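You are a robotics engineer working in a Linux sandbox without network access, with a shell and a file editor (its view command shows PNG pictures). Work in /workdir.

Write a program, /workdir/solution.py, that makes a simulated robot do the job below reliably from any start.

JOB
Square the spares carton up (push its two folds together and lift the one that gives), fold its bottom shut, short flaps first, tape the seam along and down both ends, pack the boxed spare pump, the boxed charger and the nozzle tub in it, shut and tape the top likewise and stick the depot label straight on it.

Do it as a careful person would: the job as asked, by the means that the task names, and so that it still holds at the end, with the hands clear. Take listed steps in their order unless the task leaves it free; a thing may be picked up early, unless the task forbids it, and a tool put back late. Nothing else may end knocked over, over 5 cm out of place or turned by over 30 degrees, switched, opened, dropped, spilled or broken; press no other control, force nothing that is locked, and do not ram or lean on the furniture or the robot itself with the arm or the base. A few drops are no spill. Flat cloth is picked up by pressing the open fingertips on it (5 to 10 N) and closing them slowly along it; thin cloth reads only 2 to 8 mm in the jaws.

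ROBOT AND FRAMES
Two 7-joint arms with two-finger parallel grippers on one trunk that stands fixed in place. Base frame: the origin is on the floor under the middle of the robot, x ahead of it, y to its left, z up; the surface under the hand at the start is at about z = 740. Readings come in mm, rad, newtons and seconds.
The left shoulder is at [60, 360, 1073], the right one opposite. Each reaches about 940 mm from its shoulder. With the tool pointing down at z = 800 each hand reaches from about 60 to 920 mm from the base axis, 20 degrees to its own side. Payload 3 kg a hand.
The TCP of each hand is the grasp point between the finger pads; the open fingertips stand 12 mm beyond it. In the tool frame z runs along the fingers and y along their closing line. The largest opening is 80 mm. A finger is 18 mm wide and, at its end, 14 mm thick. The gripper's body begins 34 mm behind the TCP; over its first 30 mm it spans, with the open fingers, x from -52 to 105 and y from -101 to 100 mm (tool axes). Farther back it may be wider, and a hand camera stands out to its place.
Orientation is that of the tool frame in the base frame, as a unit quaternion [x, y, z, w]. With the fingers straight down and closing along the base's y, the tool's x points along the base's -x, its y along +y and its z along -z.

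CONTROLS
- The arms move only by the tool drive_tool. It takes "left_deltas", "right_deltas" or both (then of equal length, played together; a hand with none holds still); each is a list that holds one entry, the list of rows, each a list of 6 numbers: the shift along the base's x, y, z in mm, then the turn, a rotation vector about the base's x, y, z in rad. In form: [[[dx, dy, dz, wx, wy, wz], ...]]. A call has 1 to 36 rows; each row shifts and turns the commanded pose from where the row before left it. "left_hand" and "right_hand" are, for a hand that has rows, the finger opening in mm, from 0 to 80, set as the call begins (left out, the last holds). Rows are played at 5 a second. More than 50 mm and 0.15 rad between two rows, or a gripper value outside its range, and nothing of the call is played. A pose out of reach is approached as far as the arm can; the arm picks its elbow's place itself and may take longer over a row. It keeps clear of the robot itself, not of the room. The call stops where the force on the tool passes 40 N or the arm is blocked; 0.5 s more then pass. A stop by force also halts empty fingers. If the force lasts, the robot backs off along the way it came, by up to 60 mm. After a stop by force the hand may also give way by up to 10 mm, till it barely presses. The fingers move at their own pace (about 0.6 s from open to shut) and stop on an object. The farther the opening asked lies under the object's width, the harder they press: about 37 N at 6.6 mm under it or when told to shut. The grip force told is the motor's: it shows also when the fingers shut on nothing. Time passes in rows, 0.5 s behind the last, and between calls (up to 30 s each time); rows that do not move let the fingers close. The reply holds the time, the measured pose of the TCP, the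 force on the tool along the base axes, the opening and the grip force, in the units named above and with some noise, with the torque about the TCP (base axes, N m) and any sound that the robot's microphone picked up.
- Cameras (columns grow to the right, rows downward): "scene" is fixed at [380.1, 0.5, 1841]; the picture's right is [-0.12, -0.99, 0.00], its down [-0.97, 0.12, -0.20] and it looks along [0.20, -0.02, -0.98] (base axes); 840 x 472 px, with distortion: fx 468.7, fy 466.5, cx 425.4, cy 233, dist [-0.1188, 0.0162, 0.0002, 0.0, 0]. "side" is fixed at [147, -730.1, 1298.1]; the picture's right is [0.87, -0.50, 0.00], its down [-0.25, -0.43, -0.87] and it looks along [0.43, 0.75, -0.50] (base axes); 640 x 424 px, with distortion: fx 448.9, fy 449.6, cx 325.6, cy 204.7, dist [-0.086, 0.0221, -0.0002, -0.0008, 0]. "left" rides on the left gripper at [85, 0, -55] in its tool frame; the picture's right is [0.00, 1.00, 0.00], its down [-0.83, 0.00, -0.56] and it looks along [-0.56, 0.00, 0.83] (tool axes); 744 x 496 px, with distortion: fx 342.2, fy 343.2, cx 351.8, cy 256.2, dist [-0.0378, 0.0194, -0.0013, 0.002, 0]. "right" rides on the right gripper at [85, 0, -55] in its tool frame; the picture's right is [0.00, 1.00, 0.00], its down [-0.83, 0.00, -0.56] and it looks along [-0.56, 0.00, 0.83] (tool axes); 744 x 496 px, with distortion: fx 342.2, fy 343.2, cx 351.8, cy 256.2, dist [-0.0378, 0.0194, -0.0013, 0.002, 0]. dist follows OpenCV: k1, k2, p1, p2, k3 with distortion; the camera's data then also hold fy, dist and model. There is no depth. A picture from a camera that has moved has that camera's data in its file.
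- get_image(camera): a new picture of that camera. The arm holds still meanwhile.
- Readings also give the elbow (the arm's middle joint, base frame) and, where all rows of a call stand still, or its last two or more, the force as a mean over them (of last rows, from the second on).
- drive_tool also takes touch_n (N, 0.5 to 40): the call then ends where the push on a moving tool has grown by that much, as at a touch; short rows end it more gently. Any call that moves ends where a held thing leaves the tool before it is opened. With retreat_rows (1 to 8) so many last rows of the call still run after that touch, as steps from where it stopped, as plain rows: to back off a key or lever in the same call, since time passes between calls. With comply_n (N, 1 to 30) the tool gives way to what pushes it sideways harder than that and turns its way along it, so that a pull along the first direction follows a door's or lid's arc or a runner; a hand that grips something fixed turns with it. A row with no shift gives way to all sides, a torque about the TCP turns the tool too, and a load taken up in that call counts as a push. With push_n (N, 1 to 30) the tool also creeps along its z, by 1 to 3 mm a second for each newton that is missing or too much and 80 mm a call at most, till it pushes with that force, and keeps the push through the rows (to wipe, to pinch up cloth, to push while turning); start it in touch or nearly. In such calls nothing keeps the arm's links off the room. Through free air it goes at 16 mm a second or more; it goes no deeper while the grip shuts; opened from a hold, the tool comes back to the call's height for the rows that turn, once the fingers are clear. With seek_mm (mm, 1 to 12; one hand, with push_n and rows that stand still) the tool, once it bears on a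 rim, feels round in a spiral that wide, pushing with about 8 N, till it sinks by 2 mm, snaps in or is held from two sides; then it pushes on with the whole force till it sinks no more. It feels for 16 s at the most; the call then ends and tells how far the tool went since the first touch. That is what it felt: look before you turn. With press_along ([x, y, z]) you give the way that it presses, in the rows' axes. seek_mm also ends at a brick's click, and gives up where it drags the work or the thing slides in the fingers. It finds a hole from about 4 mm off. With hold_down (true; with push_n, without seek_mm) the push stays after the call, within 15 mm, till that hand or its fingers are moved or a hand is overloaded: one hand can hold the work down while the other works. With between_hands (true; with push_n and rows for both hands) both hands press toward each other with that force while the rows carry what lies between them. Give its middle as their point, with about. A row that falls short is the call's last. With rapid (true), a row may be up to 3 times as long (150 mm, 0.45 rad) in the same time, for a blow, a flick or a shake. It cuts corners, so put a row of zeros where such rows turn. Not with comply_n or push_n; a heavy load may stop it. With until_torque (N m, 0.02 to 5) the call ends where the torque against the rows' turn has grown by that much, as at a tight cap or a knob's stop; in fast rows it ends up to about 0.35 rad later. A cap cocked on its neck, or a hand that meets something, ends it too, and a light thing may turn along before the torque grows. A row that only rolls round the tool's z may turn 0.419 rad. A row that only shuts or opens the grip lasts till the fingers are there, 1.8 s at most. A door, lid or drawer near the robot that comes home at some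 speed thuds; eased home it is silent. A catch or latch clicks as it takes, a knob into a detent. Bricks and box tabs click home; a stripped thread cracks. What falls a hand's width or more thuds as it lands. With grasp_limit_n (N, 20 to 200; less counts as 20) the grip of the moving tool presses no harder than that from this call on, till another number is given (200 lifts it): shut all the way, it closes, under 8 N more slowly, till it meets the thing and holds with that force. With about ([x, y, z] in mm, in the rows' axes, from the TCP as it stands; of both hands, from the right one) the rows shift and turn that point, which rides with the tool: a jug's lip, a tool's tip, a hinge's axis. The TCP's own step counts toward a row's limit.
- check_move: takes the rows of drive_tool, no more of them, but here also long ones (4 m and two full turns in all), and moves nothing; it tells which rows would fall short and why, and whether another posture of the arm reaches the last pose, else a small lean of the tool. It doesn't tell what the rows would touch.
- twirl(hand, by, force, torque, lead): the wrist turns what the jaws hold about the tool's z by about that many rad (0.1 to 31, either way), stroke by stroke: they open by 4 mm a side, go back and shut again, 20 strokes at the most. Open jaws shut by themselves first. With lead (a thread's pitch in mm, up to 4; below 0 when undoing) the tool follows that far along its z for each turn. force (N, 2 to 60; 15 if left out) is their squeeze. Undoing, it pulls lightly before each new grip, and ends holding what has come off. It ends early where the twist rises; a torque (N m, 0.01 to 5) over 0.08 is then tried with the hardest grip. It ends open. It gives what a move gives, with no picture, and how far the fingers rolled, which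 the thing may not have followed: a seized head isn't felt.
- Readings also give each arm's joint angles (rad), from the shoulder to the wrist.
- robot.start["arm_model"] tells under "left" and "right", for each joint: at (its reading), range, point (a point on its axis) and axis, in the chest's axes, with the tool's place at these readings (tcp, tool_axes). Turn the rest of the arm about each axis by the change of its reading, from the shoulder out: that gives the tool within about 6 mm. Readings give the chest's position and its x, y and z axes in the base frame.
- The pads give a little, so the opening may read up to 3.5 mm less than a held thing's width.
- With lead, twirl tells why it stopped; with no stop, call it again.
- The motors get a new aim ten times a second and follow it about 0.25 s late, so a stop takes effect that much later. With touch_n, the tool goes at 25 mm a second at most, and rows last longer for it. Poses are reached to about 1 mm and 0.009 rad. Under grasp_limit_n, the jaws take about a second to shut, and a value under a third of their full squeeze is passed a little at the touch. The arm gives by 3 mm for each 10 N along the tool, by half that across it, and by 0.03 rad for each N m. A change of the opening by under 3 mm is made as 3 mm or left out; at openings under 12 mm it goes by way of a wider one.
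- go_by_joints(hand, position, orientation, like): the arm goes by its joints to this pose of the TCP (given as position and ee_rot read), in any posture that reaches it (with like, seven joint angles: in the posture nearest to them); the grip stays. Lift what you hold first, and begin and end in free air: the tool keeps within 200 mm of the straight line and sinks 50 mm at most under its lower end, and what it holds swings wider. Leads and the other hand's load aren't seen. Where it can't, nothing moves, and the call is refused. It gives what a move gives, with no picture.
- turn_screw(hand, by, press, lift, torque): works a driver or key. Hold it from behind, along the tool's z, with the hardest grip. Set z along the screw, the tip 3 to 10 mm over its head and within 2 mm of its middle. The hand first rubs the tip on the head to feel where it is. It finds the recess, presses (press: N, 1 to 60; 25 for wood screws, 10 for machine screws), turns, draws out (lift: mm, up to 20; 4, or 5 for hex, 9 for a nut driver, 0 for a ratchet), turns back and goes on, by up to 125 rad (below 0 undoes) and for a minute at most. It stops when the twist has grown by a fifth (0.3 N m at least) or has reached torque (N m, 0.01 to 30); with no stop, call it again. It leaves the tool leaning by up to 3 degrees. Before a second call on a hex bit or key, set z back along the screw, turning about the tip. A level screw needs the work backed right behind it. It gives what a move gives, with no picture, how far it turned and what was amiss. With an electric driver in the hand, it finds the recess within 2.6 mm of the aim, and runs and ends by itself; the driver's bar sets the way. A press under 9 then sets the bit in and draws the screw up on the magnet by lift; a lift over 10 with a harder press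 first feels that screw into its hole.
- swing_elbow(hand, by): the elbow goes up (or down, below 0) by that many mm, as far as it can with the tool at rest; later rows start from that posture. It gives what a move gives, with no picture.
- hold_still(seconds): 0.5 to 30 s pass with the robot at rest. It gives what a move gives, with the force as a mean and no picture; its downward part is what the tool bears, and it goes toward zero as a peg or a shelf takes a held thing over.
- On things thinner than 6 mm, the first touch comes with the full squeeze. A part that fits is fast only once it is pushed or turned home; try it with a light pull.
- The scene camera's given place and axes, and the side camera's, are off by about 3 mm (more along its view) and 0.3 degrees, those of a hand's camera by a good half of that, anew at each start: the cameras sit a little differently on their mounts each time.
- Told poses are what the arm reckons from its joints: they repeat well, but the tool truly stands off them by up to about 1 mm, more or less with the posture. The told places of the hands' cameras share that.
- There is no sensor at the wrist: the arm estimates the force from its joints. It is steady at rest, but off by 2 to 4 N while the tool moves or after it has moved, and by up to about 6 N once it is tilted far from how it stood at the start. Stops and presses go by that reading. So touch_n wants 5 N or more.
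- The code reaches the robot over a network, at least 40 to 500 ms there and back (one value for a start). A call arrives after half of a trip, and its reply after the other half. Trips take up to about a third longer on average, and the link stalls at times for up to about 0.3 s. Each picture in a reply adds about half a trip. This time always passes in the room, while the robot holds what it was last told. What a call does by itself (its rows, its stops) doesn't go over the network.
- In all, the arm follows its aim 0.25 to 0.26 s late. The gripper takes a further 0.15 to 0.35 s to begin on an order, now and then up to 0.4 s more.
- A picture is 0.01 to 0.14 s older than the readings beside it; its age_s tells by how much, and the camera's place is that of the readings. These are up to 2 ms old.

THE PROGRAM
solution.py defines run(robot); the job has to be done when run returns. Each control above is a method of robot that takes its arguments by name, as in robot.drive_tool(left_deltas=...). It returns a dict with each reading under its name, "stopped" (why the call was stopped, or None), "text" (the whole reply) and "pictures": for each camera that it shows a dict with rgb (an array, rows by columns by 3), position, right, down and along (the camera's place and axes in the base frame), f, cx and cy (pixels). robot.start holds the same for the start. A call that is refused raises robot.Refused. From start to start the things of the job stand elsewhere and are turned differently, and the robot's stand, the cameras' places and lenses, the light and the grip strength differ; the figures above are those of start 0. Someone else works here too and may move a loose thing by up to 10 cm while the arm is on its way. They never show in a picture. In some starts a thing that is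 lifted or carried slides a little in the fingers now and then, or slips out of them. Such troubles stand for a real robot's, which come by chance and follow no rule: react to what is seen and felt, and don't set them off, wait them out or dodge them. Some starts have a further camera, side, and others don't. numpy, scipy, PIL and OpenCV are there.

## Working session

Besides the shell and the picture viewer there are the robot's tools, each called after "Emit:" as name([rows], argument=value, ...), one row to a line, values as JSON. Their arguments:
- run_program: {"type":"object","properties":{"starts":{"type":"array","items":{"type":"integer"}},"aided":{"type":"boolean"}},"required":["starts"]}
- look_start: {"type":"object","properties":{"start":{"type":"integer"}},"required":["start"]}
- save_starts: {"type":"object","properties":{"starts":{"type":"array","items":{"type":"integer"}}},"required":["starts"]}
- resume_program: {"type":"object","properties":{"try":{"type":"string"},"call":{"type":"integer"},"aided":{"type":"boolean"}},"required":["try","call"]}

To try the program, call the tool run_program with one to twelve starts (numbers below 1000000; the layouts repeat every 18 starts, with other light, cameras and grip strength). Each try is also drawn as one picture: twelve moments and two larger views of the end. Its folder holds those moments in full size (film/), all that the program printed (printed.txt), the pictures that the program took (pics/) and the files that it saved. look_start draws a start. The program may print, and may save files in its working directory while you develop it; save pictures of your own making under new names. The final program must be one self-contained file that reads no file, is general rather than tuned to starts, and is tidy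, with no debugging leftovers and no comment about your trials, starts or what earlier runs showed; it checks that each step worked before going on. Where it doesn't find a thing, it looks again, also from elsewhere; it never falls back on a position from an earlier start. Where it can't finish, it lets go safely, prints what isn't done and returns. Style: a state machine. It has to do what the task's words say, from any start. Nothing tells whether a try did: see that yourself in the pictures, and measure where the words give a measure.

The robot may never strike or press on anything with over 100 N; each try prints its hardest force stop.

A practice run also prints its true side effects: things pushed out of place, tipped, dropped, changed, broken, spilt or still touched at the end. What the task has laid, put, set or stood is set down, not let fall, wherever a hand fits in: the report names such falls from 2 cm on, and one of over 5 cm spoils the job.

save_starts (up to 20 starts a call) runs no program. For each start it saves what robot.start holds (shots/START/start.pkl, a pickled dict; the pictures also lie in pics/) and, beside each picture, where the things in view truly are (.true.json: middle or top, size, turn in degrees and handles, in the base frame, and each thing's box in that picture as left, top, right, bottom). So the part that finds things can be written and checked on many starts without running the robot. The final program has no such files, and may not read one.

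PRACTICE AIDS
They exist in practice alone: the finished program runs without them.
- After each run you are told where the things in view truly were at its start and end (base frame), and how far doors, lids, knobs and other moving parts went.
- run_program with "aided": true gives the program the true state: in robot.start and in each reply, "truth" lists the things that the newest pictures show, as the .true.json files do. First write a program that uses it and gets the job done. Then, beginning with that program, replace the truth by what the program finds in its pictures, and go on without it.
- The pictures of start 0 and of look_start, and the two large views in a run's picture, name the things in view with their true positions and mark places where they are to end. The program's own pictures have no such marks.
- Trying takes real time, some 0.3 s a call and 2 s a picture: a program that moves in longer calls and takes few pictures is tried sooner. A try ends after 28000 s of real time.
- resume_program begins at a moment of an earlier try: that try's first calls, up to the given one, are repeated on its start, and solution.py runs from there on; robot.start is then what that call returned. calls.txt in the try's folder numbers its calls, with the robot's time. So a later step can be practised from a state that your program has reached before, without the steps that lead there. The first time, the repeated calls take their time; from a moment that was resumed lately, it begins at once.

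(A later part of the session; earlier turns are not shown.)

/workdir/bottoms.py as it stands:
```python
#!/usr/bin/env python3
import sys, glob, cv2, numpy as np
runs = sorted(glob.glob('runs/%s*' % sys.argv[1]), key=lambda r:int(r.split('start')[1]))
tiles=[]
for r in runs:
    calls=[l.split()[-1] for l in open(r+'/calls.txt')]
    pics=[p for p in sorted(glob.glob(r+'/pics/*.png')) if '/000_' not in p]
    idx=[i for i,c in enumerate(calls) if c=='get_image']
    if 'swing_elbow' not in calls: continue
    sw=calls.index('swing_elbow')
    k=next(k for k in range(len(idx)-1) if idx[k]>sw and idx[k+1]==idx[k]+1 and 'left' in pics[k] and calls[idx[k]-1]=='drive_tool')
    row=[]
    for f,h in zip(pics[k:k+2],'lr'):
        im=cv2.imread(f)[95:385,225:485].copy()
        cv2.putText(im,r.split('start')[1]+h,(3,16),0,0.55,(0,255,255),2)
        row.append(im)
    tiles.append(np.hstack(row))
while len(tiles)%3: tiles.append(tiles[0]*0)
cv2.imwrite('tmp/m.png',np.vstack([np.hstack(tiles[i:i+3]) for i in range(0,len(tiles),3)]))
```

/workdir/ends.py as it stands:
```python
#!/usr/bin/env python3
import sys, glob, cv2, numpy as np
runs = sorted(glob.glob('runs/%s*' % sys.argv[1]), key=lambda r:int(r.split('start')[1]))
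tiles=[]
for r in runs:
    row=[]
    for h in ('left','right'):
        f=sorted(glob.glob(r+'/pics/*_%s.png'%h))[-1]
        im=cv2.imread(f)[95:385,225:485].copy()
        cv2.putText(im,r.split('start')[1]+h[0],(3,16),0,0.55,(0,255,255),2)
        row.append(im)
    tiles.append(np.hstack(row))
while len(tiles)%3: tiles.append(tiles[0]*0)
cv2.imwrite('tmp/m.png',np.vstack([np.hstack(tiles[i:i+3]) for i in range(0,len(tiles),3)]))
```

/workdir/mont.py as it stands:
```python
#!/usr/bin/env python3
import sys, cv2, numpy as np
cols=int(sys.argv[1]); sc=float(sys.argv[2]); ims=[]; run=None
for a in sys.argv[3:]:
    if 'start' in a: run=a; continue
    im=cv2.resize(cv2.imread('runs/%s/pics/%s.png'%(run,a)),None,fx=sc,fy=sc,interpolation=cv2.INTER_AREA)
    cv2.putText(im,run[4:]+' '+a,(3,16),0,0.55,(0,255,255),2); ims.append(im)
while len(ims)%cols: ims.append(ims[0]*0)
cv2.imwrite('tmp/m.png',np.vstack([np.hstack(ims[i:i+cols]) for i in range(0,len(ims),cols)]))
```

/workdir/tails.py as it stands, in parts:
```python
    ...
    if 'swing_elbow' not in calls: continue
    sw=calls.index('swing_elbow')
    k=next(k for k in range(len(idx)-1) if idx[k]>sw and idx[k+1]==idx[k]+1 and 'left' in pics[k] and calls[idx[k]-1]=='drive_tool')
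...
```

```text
truly, parts that move: spares carton left bottom flap turns from 90 (shut) to 0 (open) degrees: 0 at the start, 0 to 100.7 on the way, 89.7 at the end; spares carton front bottom flap turns from 90 (shut) to 0 (open) degrees: 0 at the start, 0 to 90.3 on the way, 90 at the end; spares carton left wall turns from 90 (shut) to 0 (open) degrees: 2 at the start, 2 to 132.3 on the way, 89.8 at the end; spares carton back bottom flap turns from 90 (shut) to 0 (open) degrees: 0 at the start, -2.2 to 90.3 on the way, 90 at the end; spares carton left top flap turns from 90 (shut) to 0 (open) degrees: 0 at the start, 0 to 100.5 on the way, 90 at the end; spares carton back wall turns from 90 (shut) to 0 (open) degrees: 178 at the start, 47.7 to 178 on the way, 90.2 at the end; spares carton right bottom flap turns from 90 (shut) to 0 (open) degrees: -0 at the start, -0.1 to 99 on the way, 89.7 at the end; spares carton front top flap turns from 90 (shut) to 0 (open) degrees: 0 at the start, -4.4 to 90.3 on the way, 90.2 at the end
Trouble in ARRANGE: the flat carton did not follow the fingers

start 158: the program ran to its end; ended at 858 s after 372 calls; force stops 0; side effects: none; picture: runs/091_start158/film.png
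truly, at the start (base frame, mm): spares carton middle [560.0, -165.0, 742.0], turned -90.0 degrees; boxed spare pump middle [515.0, 214.0, 763.0], turned 6.0 degrees; spares carton inside top [515.0, -165.0, 828.0], turned -90.0 degrees; boxed charger middle [455.0, 34.0, 759.0], turned 98.0 degrees; nozzle tub middle [796.0, -187.0, 759.0], turned -113.0 degrees; depot label middle [690.0, 85.0, 815.0], turned -90.0 degrees; spares carton back wall middle [560.0, -335.0, 752.0], turned to 178.0 degrees (shut 90.0, open 0.0); spares carton back top flap middle [654.0, -335.0, 752.0], turned to 0.0 degrees (shut 90.0, open 0.0); spares carton right wall middle [560.0, -370.0, 745.0], turned to 2.0 degrees (shut 90.0, open 0.0); spares carton right top flap middle [650.0, -370.0, 745.0], turned to -0.0 degrees (shut 90.0, open 0.0); spares carton back bottom flap middle [466.0, -335.0, 752.0], turned to 0.0 degrees (shut 90.0, open 0.0); spares carton right bottom flap middle [470.0, -370.0, 745.0], turned to -0.0 degrees (shut 90.0, open 0.0); spares carton front top flap middle [654.0, -165.0, 742.0], turned to 0.0 degrees (shut 90.0, open 0.0); spares carton left wall middle [560.0, -130.0, 749.0], turned to 2.0 degrees (shut 90.0, open 0.0); spares carton left top flap middle [650.0, -130.0, 749.0], turned to 0.0 degrees (shut 90.0, open 0.0); spares carton front bottom flap middle [466.0, -165.0, 742.0], turned to 0.0 degrees (shut 90.0, open 0.0)
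truly, at the end (base frame, mm): spares carton middle [617.0, -150.0, 792.0], turned -68.0 degrees; boxed spare pump middle [589.0, -260.0, 770.0], turned 19.0 degrees; spares carton inside top [537.0, -182.0, 748.0], turned -68.0 degrees; boxed charger middle [518.0, -91.0, 766.0], turned -154.0 degrees; nozzle tub middle [553.0, -178.0, 762.0], turned -91.0 degrees; depot label middle [581.0, -168.0, 845.0], turned -158.0 degrees; spares carton left top flap middle [508.0, -110.0, 839.0], turned to 90.0 degrees (shut 90.0, open 0.0); spares carton right top flap middle [566.0, -256.0, 839.0], turned to 90.0 degrees (shut 90.0, open 0.0); spares carton left wall middle [492.0, -70.0, 792.0], turned to 89.4 degrees (shut 90.0, open 0.0); spares carton right wall middle [582.0, -296.0, 792.0], turned to 89.4 degrees (shut 90.0, open 0.0); red tape gun middle [592.0, -606.0, 769.0], turned 11.0 degrees; spares carton front top flap middle [577.0, -166.0, 843.0], turned to 90.2 degrees (shut 90.0, open 0.0); spares carton back top flap middle [497.0, -200.0, 843.0], turned to 90.2 degrees (shut 90.0, open 0.0); spares carton left bottom flap middle [508.0, -110.0, 745.0], turned to 89.7 degrees (shut 90.0, open 0.0); spares carton right bottom flap middle [566.0, -256.0, 745.0], turned to 89.7 degrees (shut 90.0, open 0.0); spares carton back wall middle [456.0, -216.0, 792.0], turned to 90.6 degrees (shut 90.0, open 0.0)
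truly, parts that move: spares carton back wall turns from 90 (shut) to 0 (open) degrees: 178 at the start, 49.5 to 178 on the way, 90.6 at the end; spares carton back top flap turns from 90 (shut) to 0 (open) degrees: 0 at the start, -0.1 to 90.3 on the way, 90.2 at the end; spares carton right wall turns from 90 (shut) to 0 (open) degrees: 2 at the start, 2 to 130.5 on the way, 89.4 at the end; spares carton right top flap turns from 90 (shut) to 0 (open) degrees: -0 at the start, -0 to 100.7 on the way, 90 at the end; spares carton back bottom flap turns from 90 (shut) to 0 (open) degrees: 0 at the start, -2.5 to 90.3 on the way, 90 at the end; spares carton right bottom flap turns from 90 (shut) to 0 (open) degrees: -0 at the start, -0 to 101 on the way, 89.7 at the end; spares carton front top flap turns from 90 (shut) to 0 (open) degrees: 0 at the start, -4.4 to 90.3 on the way, 90.2 at the end; spares carton left wall turns from 90 (shut) to 0 (open) degrees: 2 at the start, 2 to 130.5 on the way, 89.4 at the end
```

```bash
cd /workdir && ./ends.py 091 && cp tmp/m.png tmp/ends091.png && ./bottoms.py 091 && cp tmp/m.png tmp/bottoms091.png; ./tails.py 091; cp tmp/m.png tmp/tails091.png; for s in 149 154; do echo == $s; grep swing runs/091_start$s/calls.txt | tr '\n' ';'; echo; ls runs/091_start$s/pics | grep png | sed 's/.png//; s/_left/l/; s/_right/r/' | tr '\n' ' '; echo; grep get_image runs/091_start$s/calls.txt | awk '{printf "%s ", $1}'; echo; done
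```

```text
091_start147 bottom L/R, top(+bottom) L/R [62, 58, 109, 110]
091_start148 bottom L/R, top(+bottom) L/R [66, 58, 110, 110]
091_start149 bottom L/R, top(+bottom) L/R [18, 10, 107, 110]
091_start150 bottom L/R, top(+bottom) L/R [62, 56, 110, 107]
091_start151 bottom L/R, top(+bottom) L/R [66, 56, 110, 110]
091_start152 bottom L/R, top(+bottom) L/R [61, 61, 110, 110]
091_start153 bottom L/R, top(+bottom) L/R [59, 55, 110, 104]
091_start154 bottom L/R, top(+bottom) L/R [65, 54, 109, 109]
091_start155 bottom L/R, top(+bottom) L/R [65, 62, 110, 110]
091_start156 bottom L/R, top(+bottom) L/R [66, 54, 110, 110]
091_start157 bottom L/R, top(+bottom) L/R [68, 54, 110, 108]
091_start158 bottom L/R, top(+bottom) L/R [66, 60, 110, 110]
== 149
108 284.2 s swing_elbow;197 487.1 s swing_elbow;459 1078.1 s swing_elbow;
000l 000r 000_scene 000_side 004l 005r 008l 009r 017l 018r 021l 022r 031l 032r 046l 048r 068l 070r 091l 092r 096r 105r 106l 112r 168r 173l 174r 191l 192r 195r 204r 205l 211r 262r 266l 267r 284l 285r 289l 294l 316l 317r 320r 324l 325r 328l 329r 333l 334r 344l 345r 349l 356l 370l 374l 375r 385l 386r 390l 397l 411l 415l 416r 420r 428r 436r 440l 441r 451l 452r 469l 470r 473r 481r 482l 487r 536r 541l 542r 545l 554r 556r 572l 573r 
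3 4 6 7 13 14 16 17 24 25 35 36 51 52 68 69 72 80 81 86 135 139 140 156 157 160 168 169 174 221 225 226 241 242 246 251 272 273 276 279 280 283 284 288 289 298 299 303 310 323 327 328 337 338 342 349 362 366 367 371 378 386 390 391 400 401 417 418 421 429 430 435 482 486 487 490 499 501 516 517 
== 154
155 365.3 s swing_elbow;418 957.2 s swing_elbow;
000l 000r 000_scene 000_side 004l 005r 008l 009r 017l 018r 026r 046l 047r 055l 056r 064r 070r 080r 085l 086r 095l 096r 109l 110r 128l 129r 149l 150r 153r 163r 164l 169r 214r 219l 220r 237l 238r 242l 250l 264l 268l 269r 273l 281l 294l 299l 300r 304r 311r 320r 324l 325r 335l 336r 353l 354r 357r 366r 367l 372r 393l 394r 398l 399r 403r 415l 416r 433l 434r 437r 445r 446l 451r 496r 511l 512r 516l 517r 521r 533l 534r 537l 546r 548r 564l 565r 
3 4 6 7 13 14 20 35 36 42 43 49 54 62 66 67 74 75 85 86 101 102 118 119 122 130 131 136 176 180 181 196 197 201 208 221 225 226 230 237 250 254 255 259 266 274 278 279 288 289 305 306 309 317 318 323 343 344 348 349 353 364 365 381 382 385 393 394 399 441 456 457 461 462 466 477 478 481 490 492 507 508 
```

View /workdir/tmp/ends091.png

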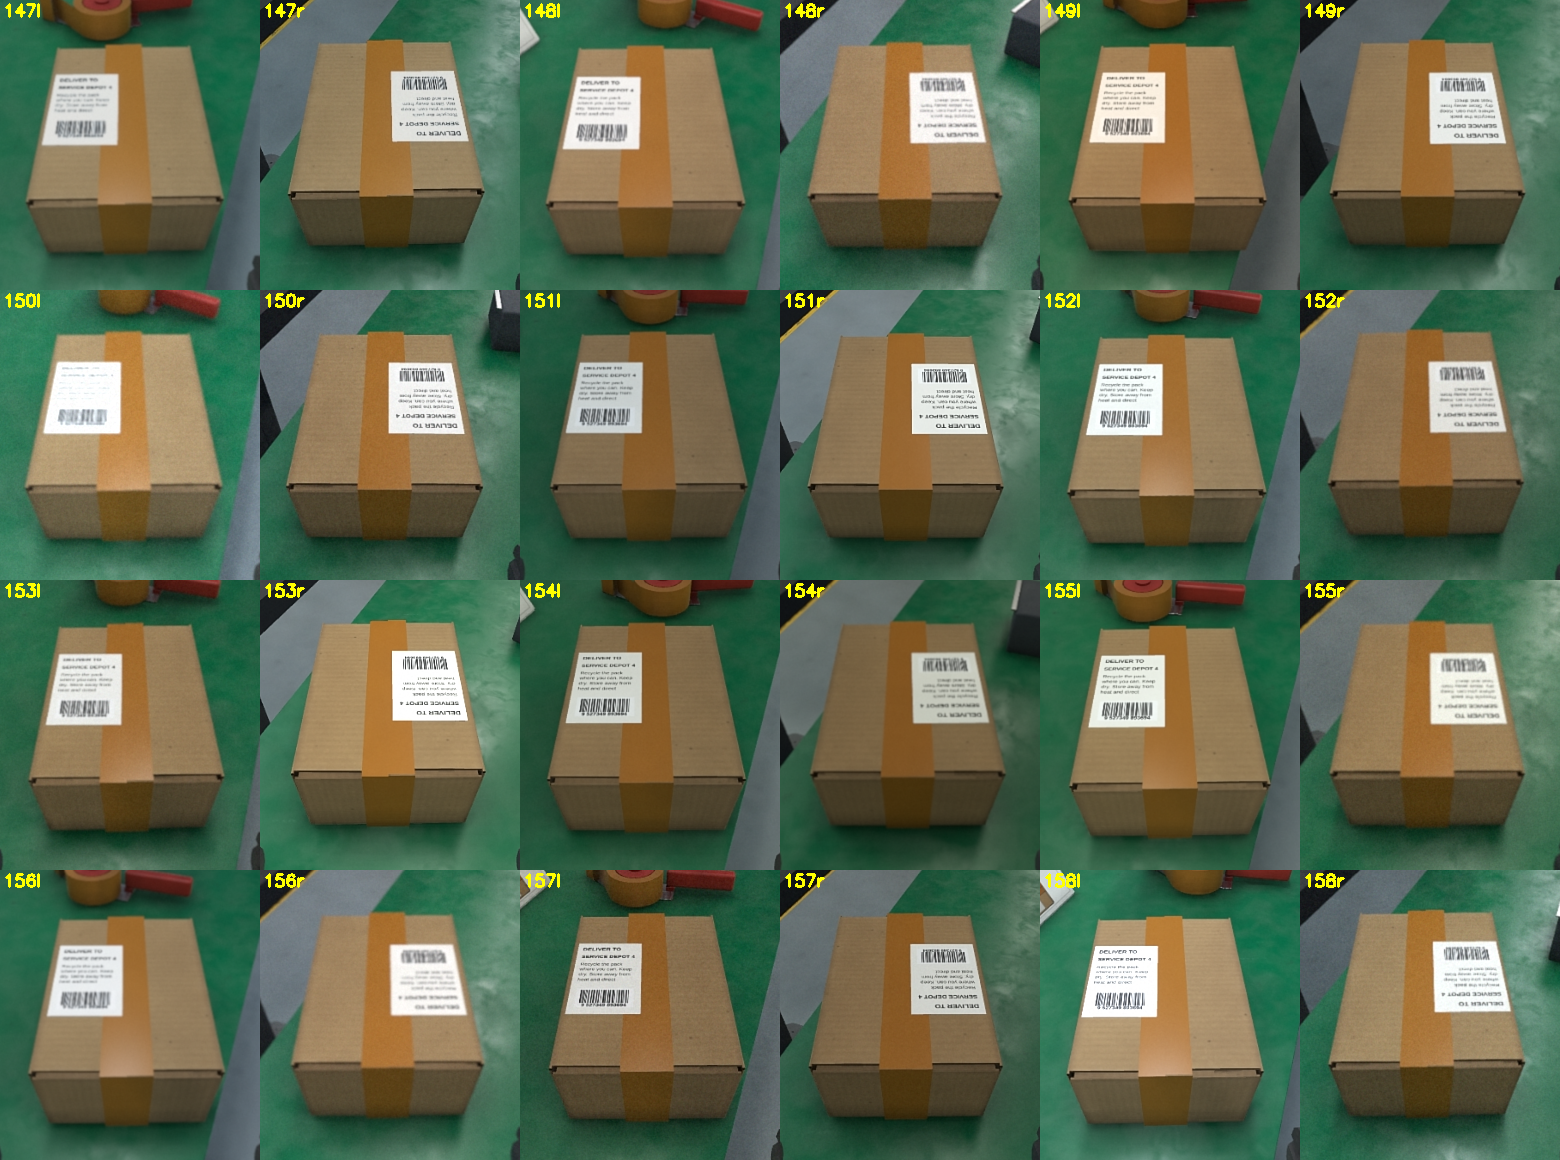

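View /workdir/tmp/bottoms091.png

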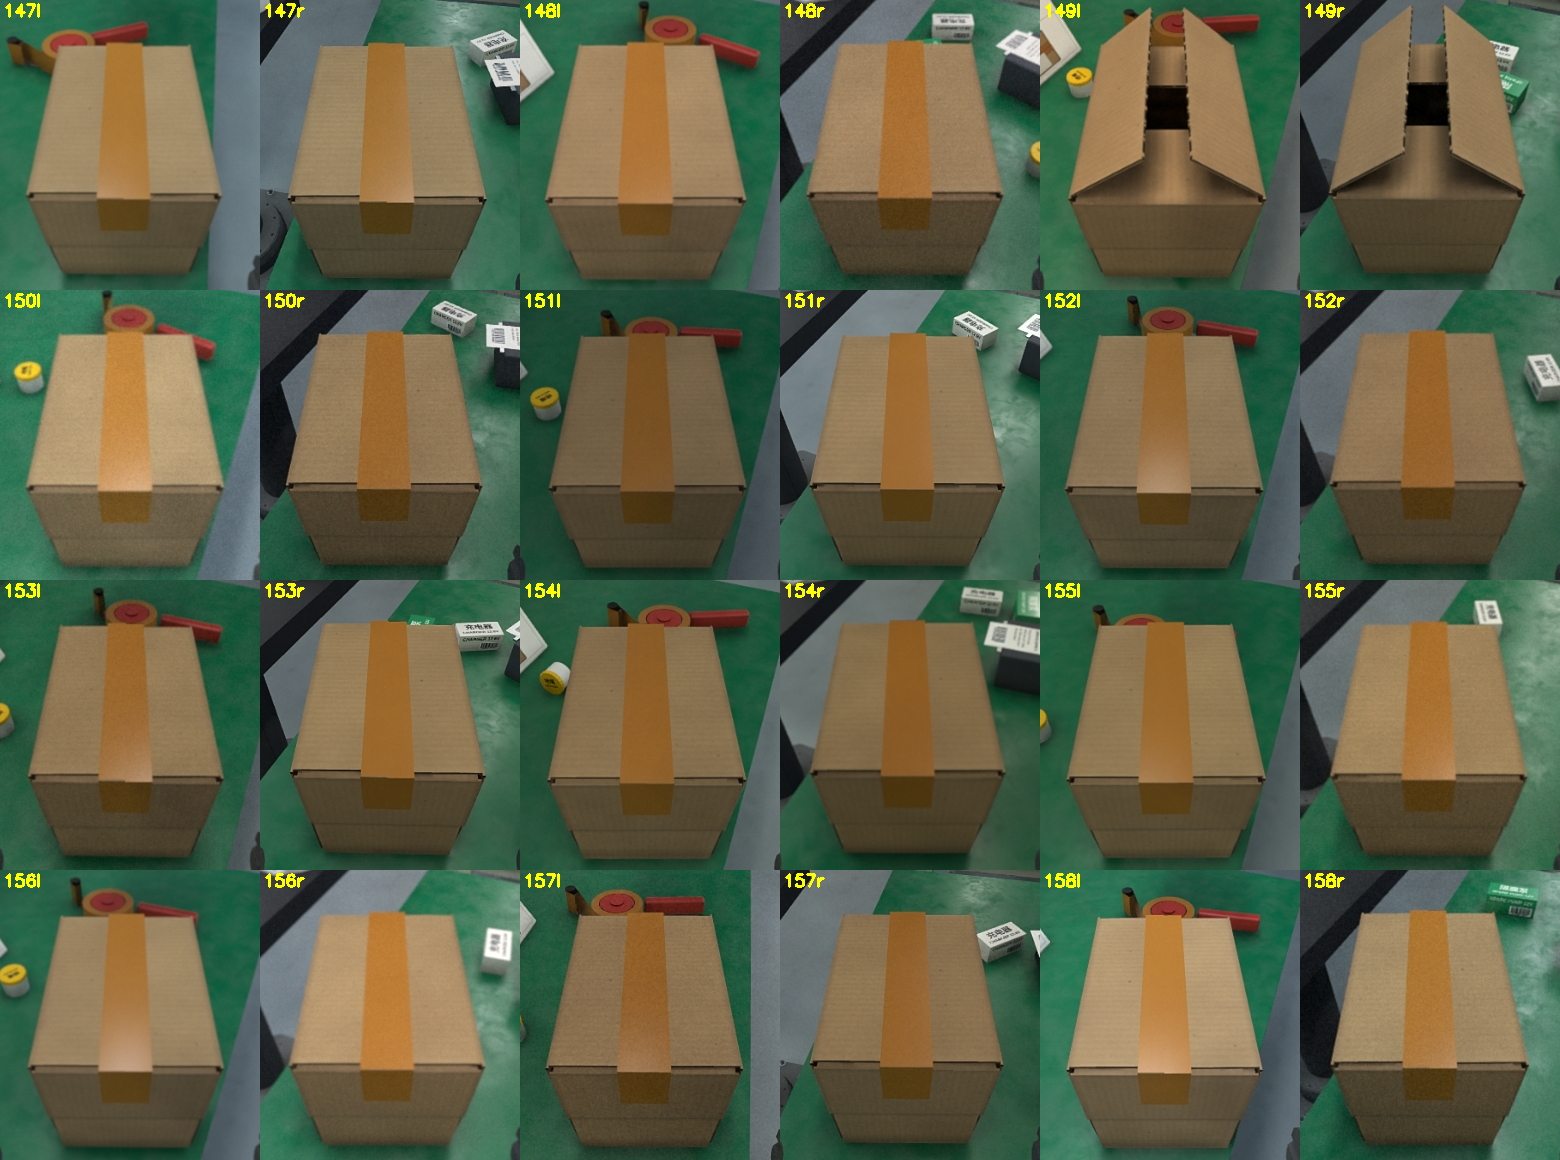

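```bash
cd /workdir && ./mont.py 3 0.55 091_start149 105_right 112_right 266_left 204_right 211_right 267_right && cp tmp/m.png tmp/a.png && ./mont.py 3 0.55 091_start154 026_right 047_right 064_right 070_right 080_right 320_right && python3 -c "
import cv2,numpy as np
cv2.imwrite('tmp/m.png',np.vstack([cv2.imread('tmp/a.png'),cv2.imread('tmp/m.png')]))"; sed -n '72,135p' runs/091_start149/calls.txt | awk '{printf "%s:%s%s ", $1,$2,substr($4,1,1)}'; echo; sed -n '160,221p' runs/091_start149/calls.txt | awk '{printf "%s:%s%s ", $1,$2,substr($4,1,1)}'; echo; ls runs/091_start149/film | tr '\n' ' '
```

```text
72:201.7g 73:203.5d 74:205.3d 75:206.9d 76:208.2h 77:209.9d 78:218.1d 79:221.4d 80:221.7g 81:222.1g 82:225.9g 83:228.0d 84:230.6d 85:233.8d 86:234.1g 87:235.5d 88:236.7h 89:238.1d 90:239.5d 91:240.9d 92:242.3d 93:243.7d 94:245.0d 95:246.4d 96:247.8d 97:249.2d 98:250.5d 99:251.9d 100:253.3d 101:254.6d 102:256.2d 103:260.4d 104:266.6d 105:269.8d 106:275.1d 107:283.1d 108:284.2s 109:291.6d 110:293.7d 111:296.7d 112:298.0h 113:299.4d 114:300.8d 115:302.2d 116:303.6d 117:305.0d 118:306.4d 119:310.0d 120:312.2d 121:313.4d 122:314.6d 123:315.7d 124:319.3d 125:326.5d 126:334.5d 127:342.5d 128:345.9d 129:347.9d 130:350.1d 131:352.1d 132:353.4h 133:356.1d 134:358.1d 135:358.4g 
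160:402.4g 161:404.2d 162:406.0d 163:408.1d 164:409.4h 165:411.3d 166:419.5d 167:422.8d 168:423.0g 169:423.5g 170:427.3g 171:429.5d 172:432.1d 173:435.2d 174:435.6g 175:436.9d 176:438.2h 177:439.6d 178:441.0d 179:442.4d 180:443.8d 181:445.1d 182:446.5d 183:447.9d 184:449.3d 185:450.7d 186:452.1d 187:453.5d 188:454.9d 189:456.2d 190:457.6d 191:459.2d 192:463.4d 193:469.6d 194:472.7d 195:477.9d 196:486.1d 197:487.1s 198:494.6d 199:496.8d 200:499.7d 201:501.0h 202:502.4d 203:503.8d 204:505.2d 205:506.6d 206:507.9d 207:511.5d 208:513.7d 209:514.9d 210:516.1d 211:517.3d 212:521.0d 213:528.2d 214:536.2d 215:544.1d 216:547.5d 217:549.5d 218:550.6d 219:551.9h 220:554.6d 221:554.9g 
00_0s.png 01_47s.png 02_93s.png 03_136s.png 04_201s.png 05_292s.png 06_406s.png 07_576s.png 08_792s.png 09_931s.png 10_1091s.png 11_1240s.png 
```

View /workdir/tmp/m.png

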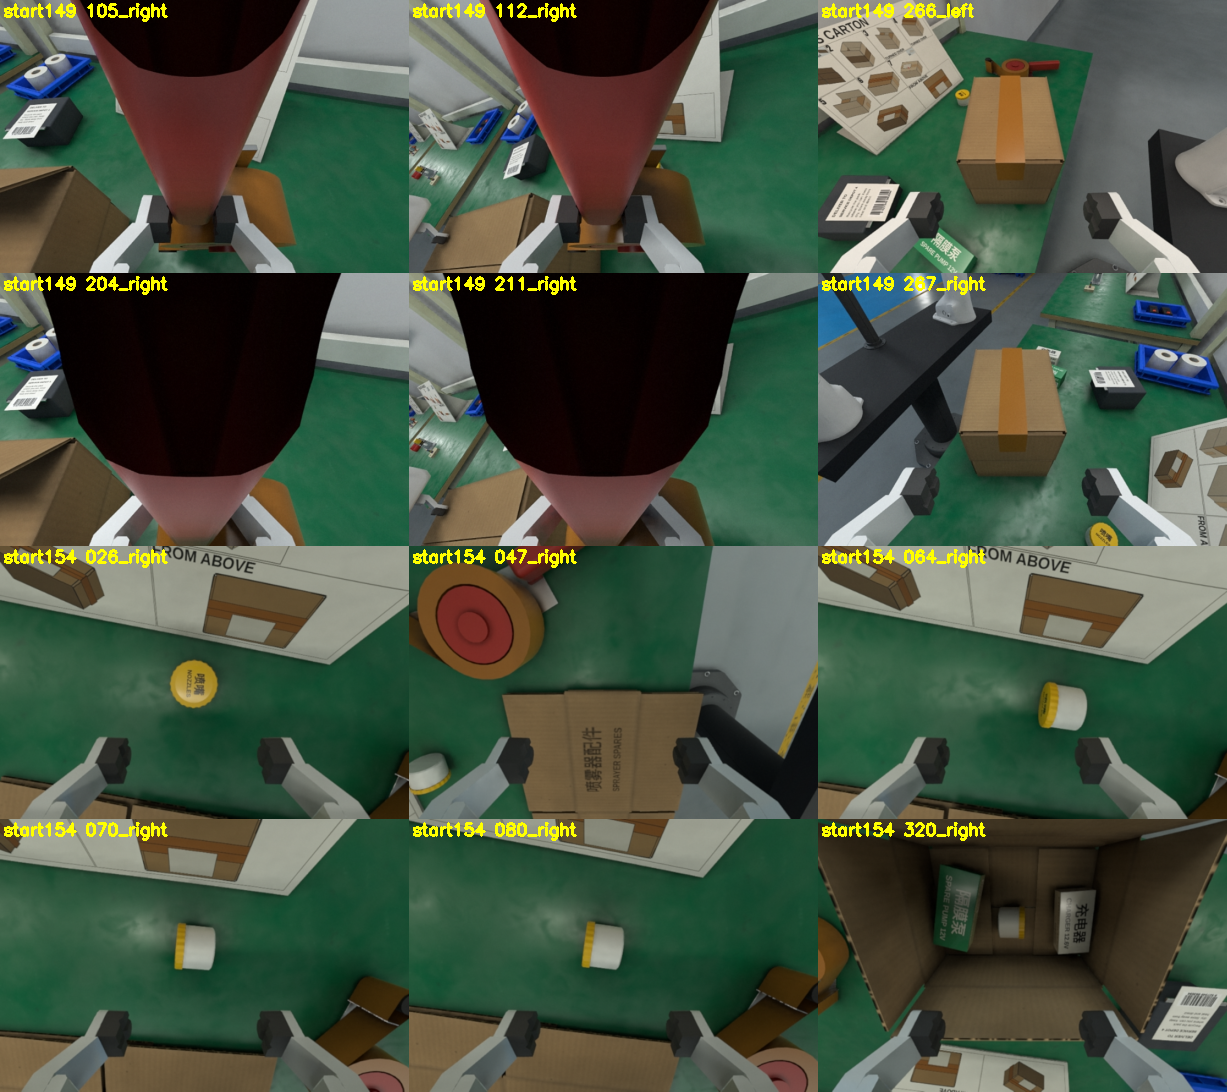

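```bash
cd /workdir && sed "s/sw=calls.index('swing_elbow')/sw=calls.index('swing_elbow',150)/" tails.py > tails2.py && python3 tails2.py 091_start149; cmp solution.py runs/091_start158/solution.py && echo "solution.py is the version that ran"; grep -c -i -E "truth|open\(|pickle|imwrite|debug" solution.py; head -16 solution.py; tail -12 solution.py; grep -l "Not done" runs/091*/printed.txt | wc -l
```

```text
091_start149 bottom L/R, top(+bottom) L/R [67, 54, 107, 110]
solution.py is the version that ran
0
"""Square up, tape, pack, close and label the spares carton with two arms.

Lengths are in mm and angles in degrees; heights count from the table top.
A pose is a pair (position, rotation matrix) of a tool in the base frame.
"""
from collections import Counter
from contextlib import contextmanager, suppress
from dataclasses import dataclass, replace
from enum import Enum, auto
from itertools import product

import cv2
import numpy as np
from scipy.optimize import minimize
from scipy.spatial.transform import Rotation

            raise Trouble("the label is not seen straight on the carton")
        self.finish()
        return State.DONE


def run(robot):
    job, state = Job(robot), State.SURVEY
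    while state is not State.DONE:
        try:
            state = getattr(job, state.name.lower())()
        except Trouble as trouble:
            state = job.after_trouble(state, trouble)
0
```

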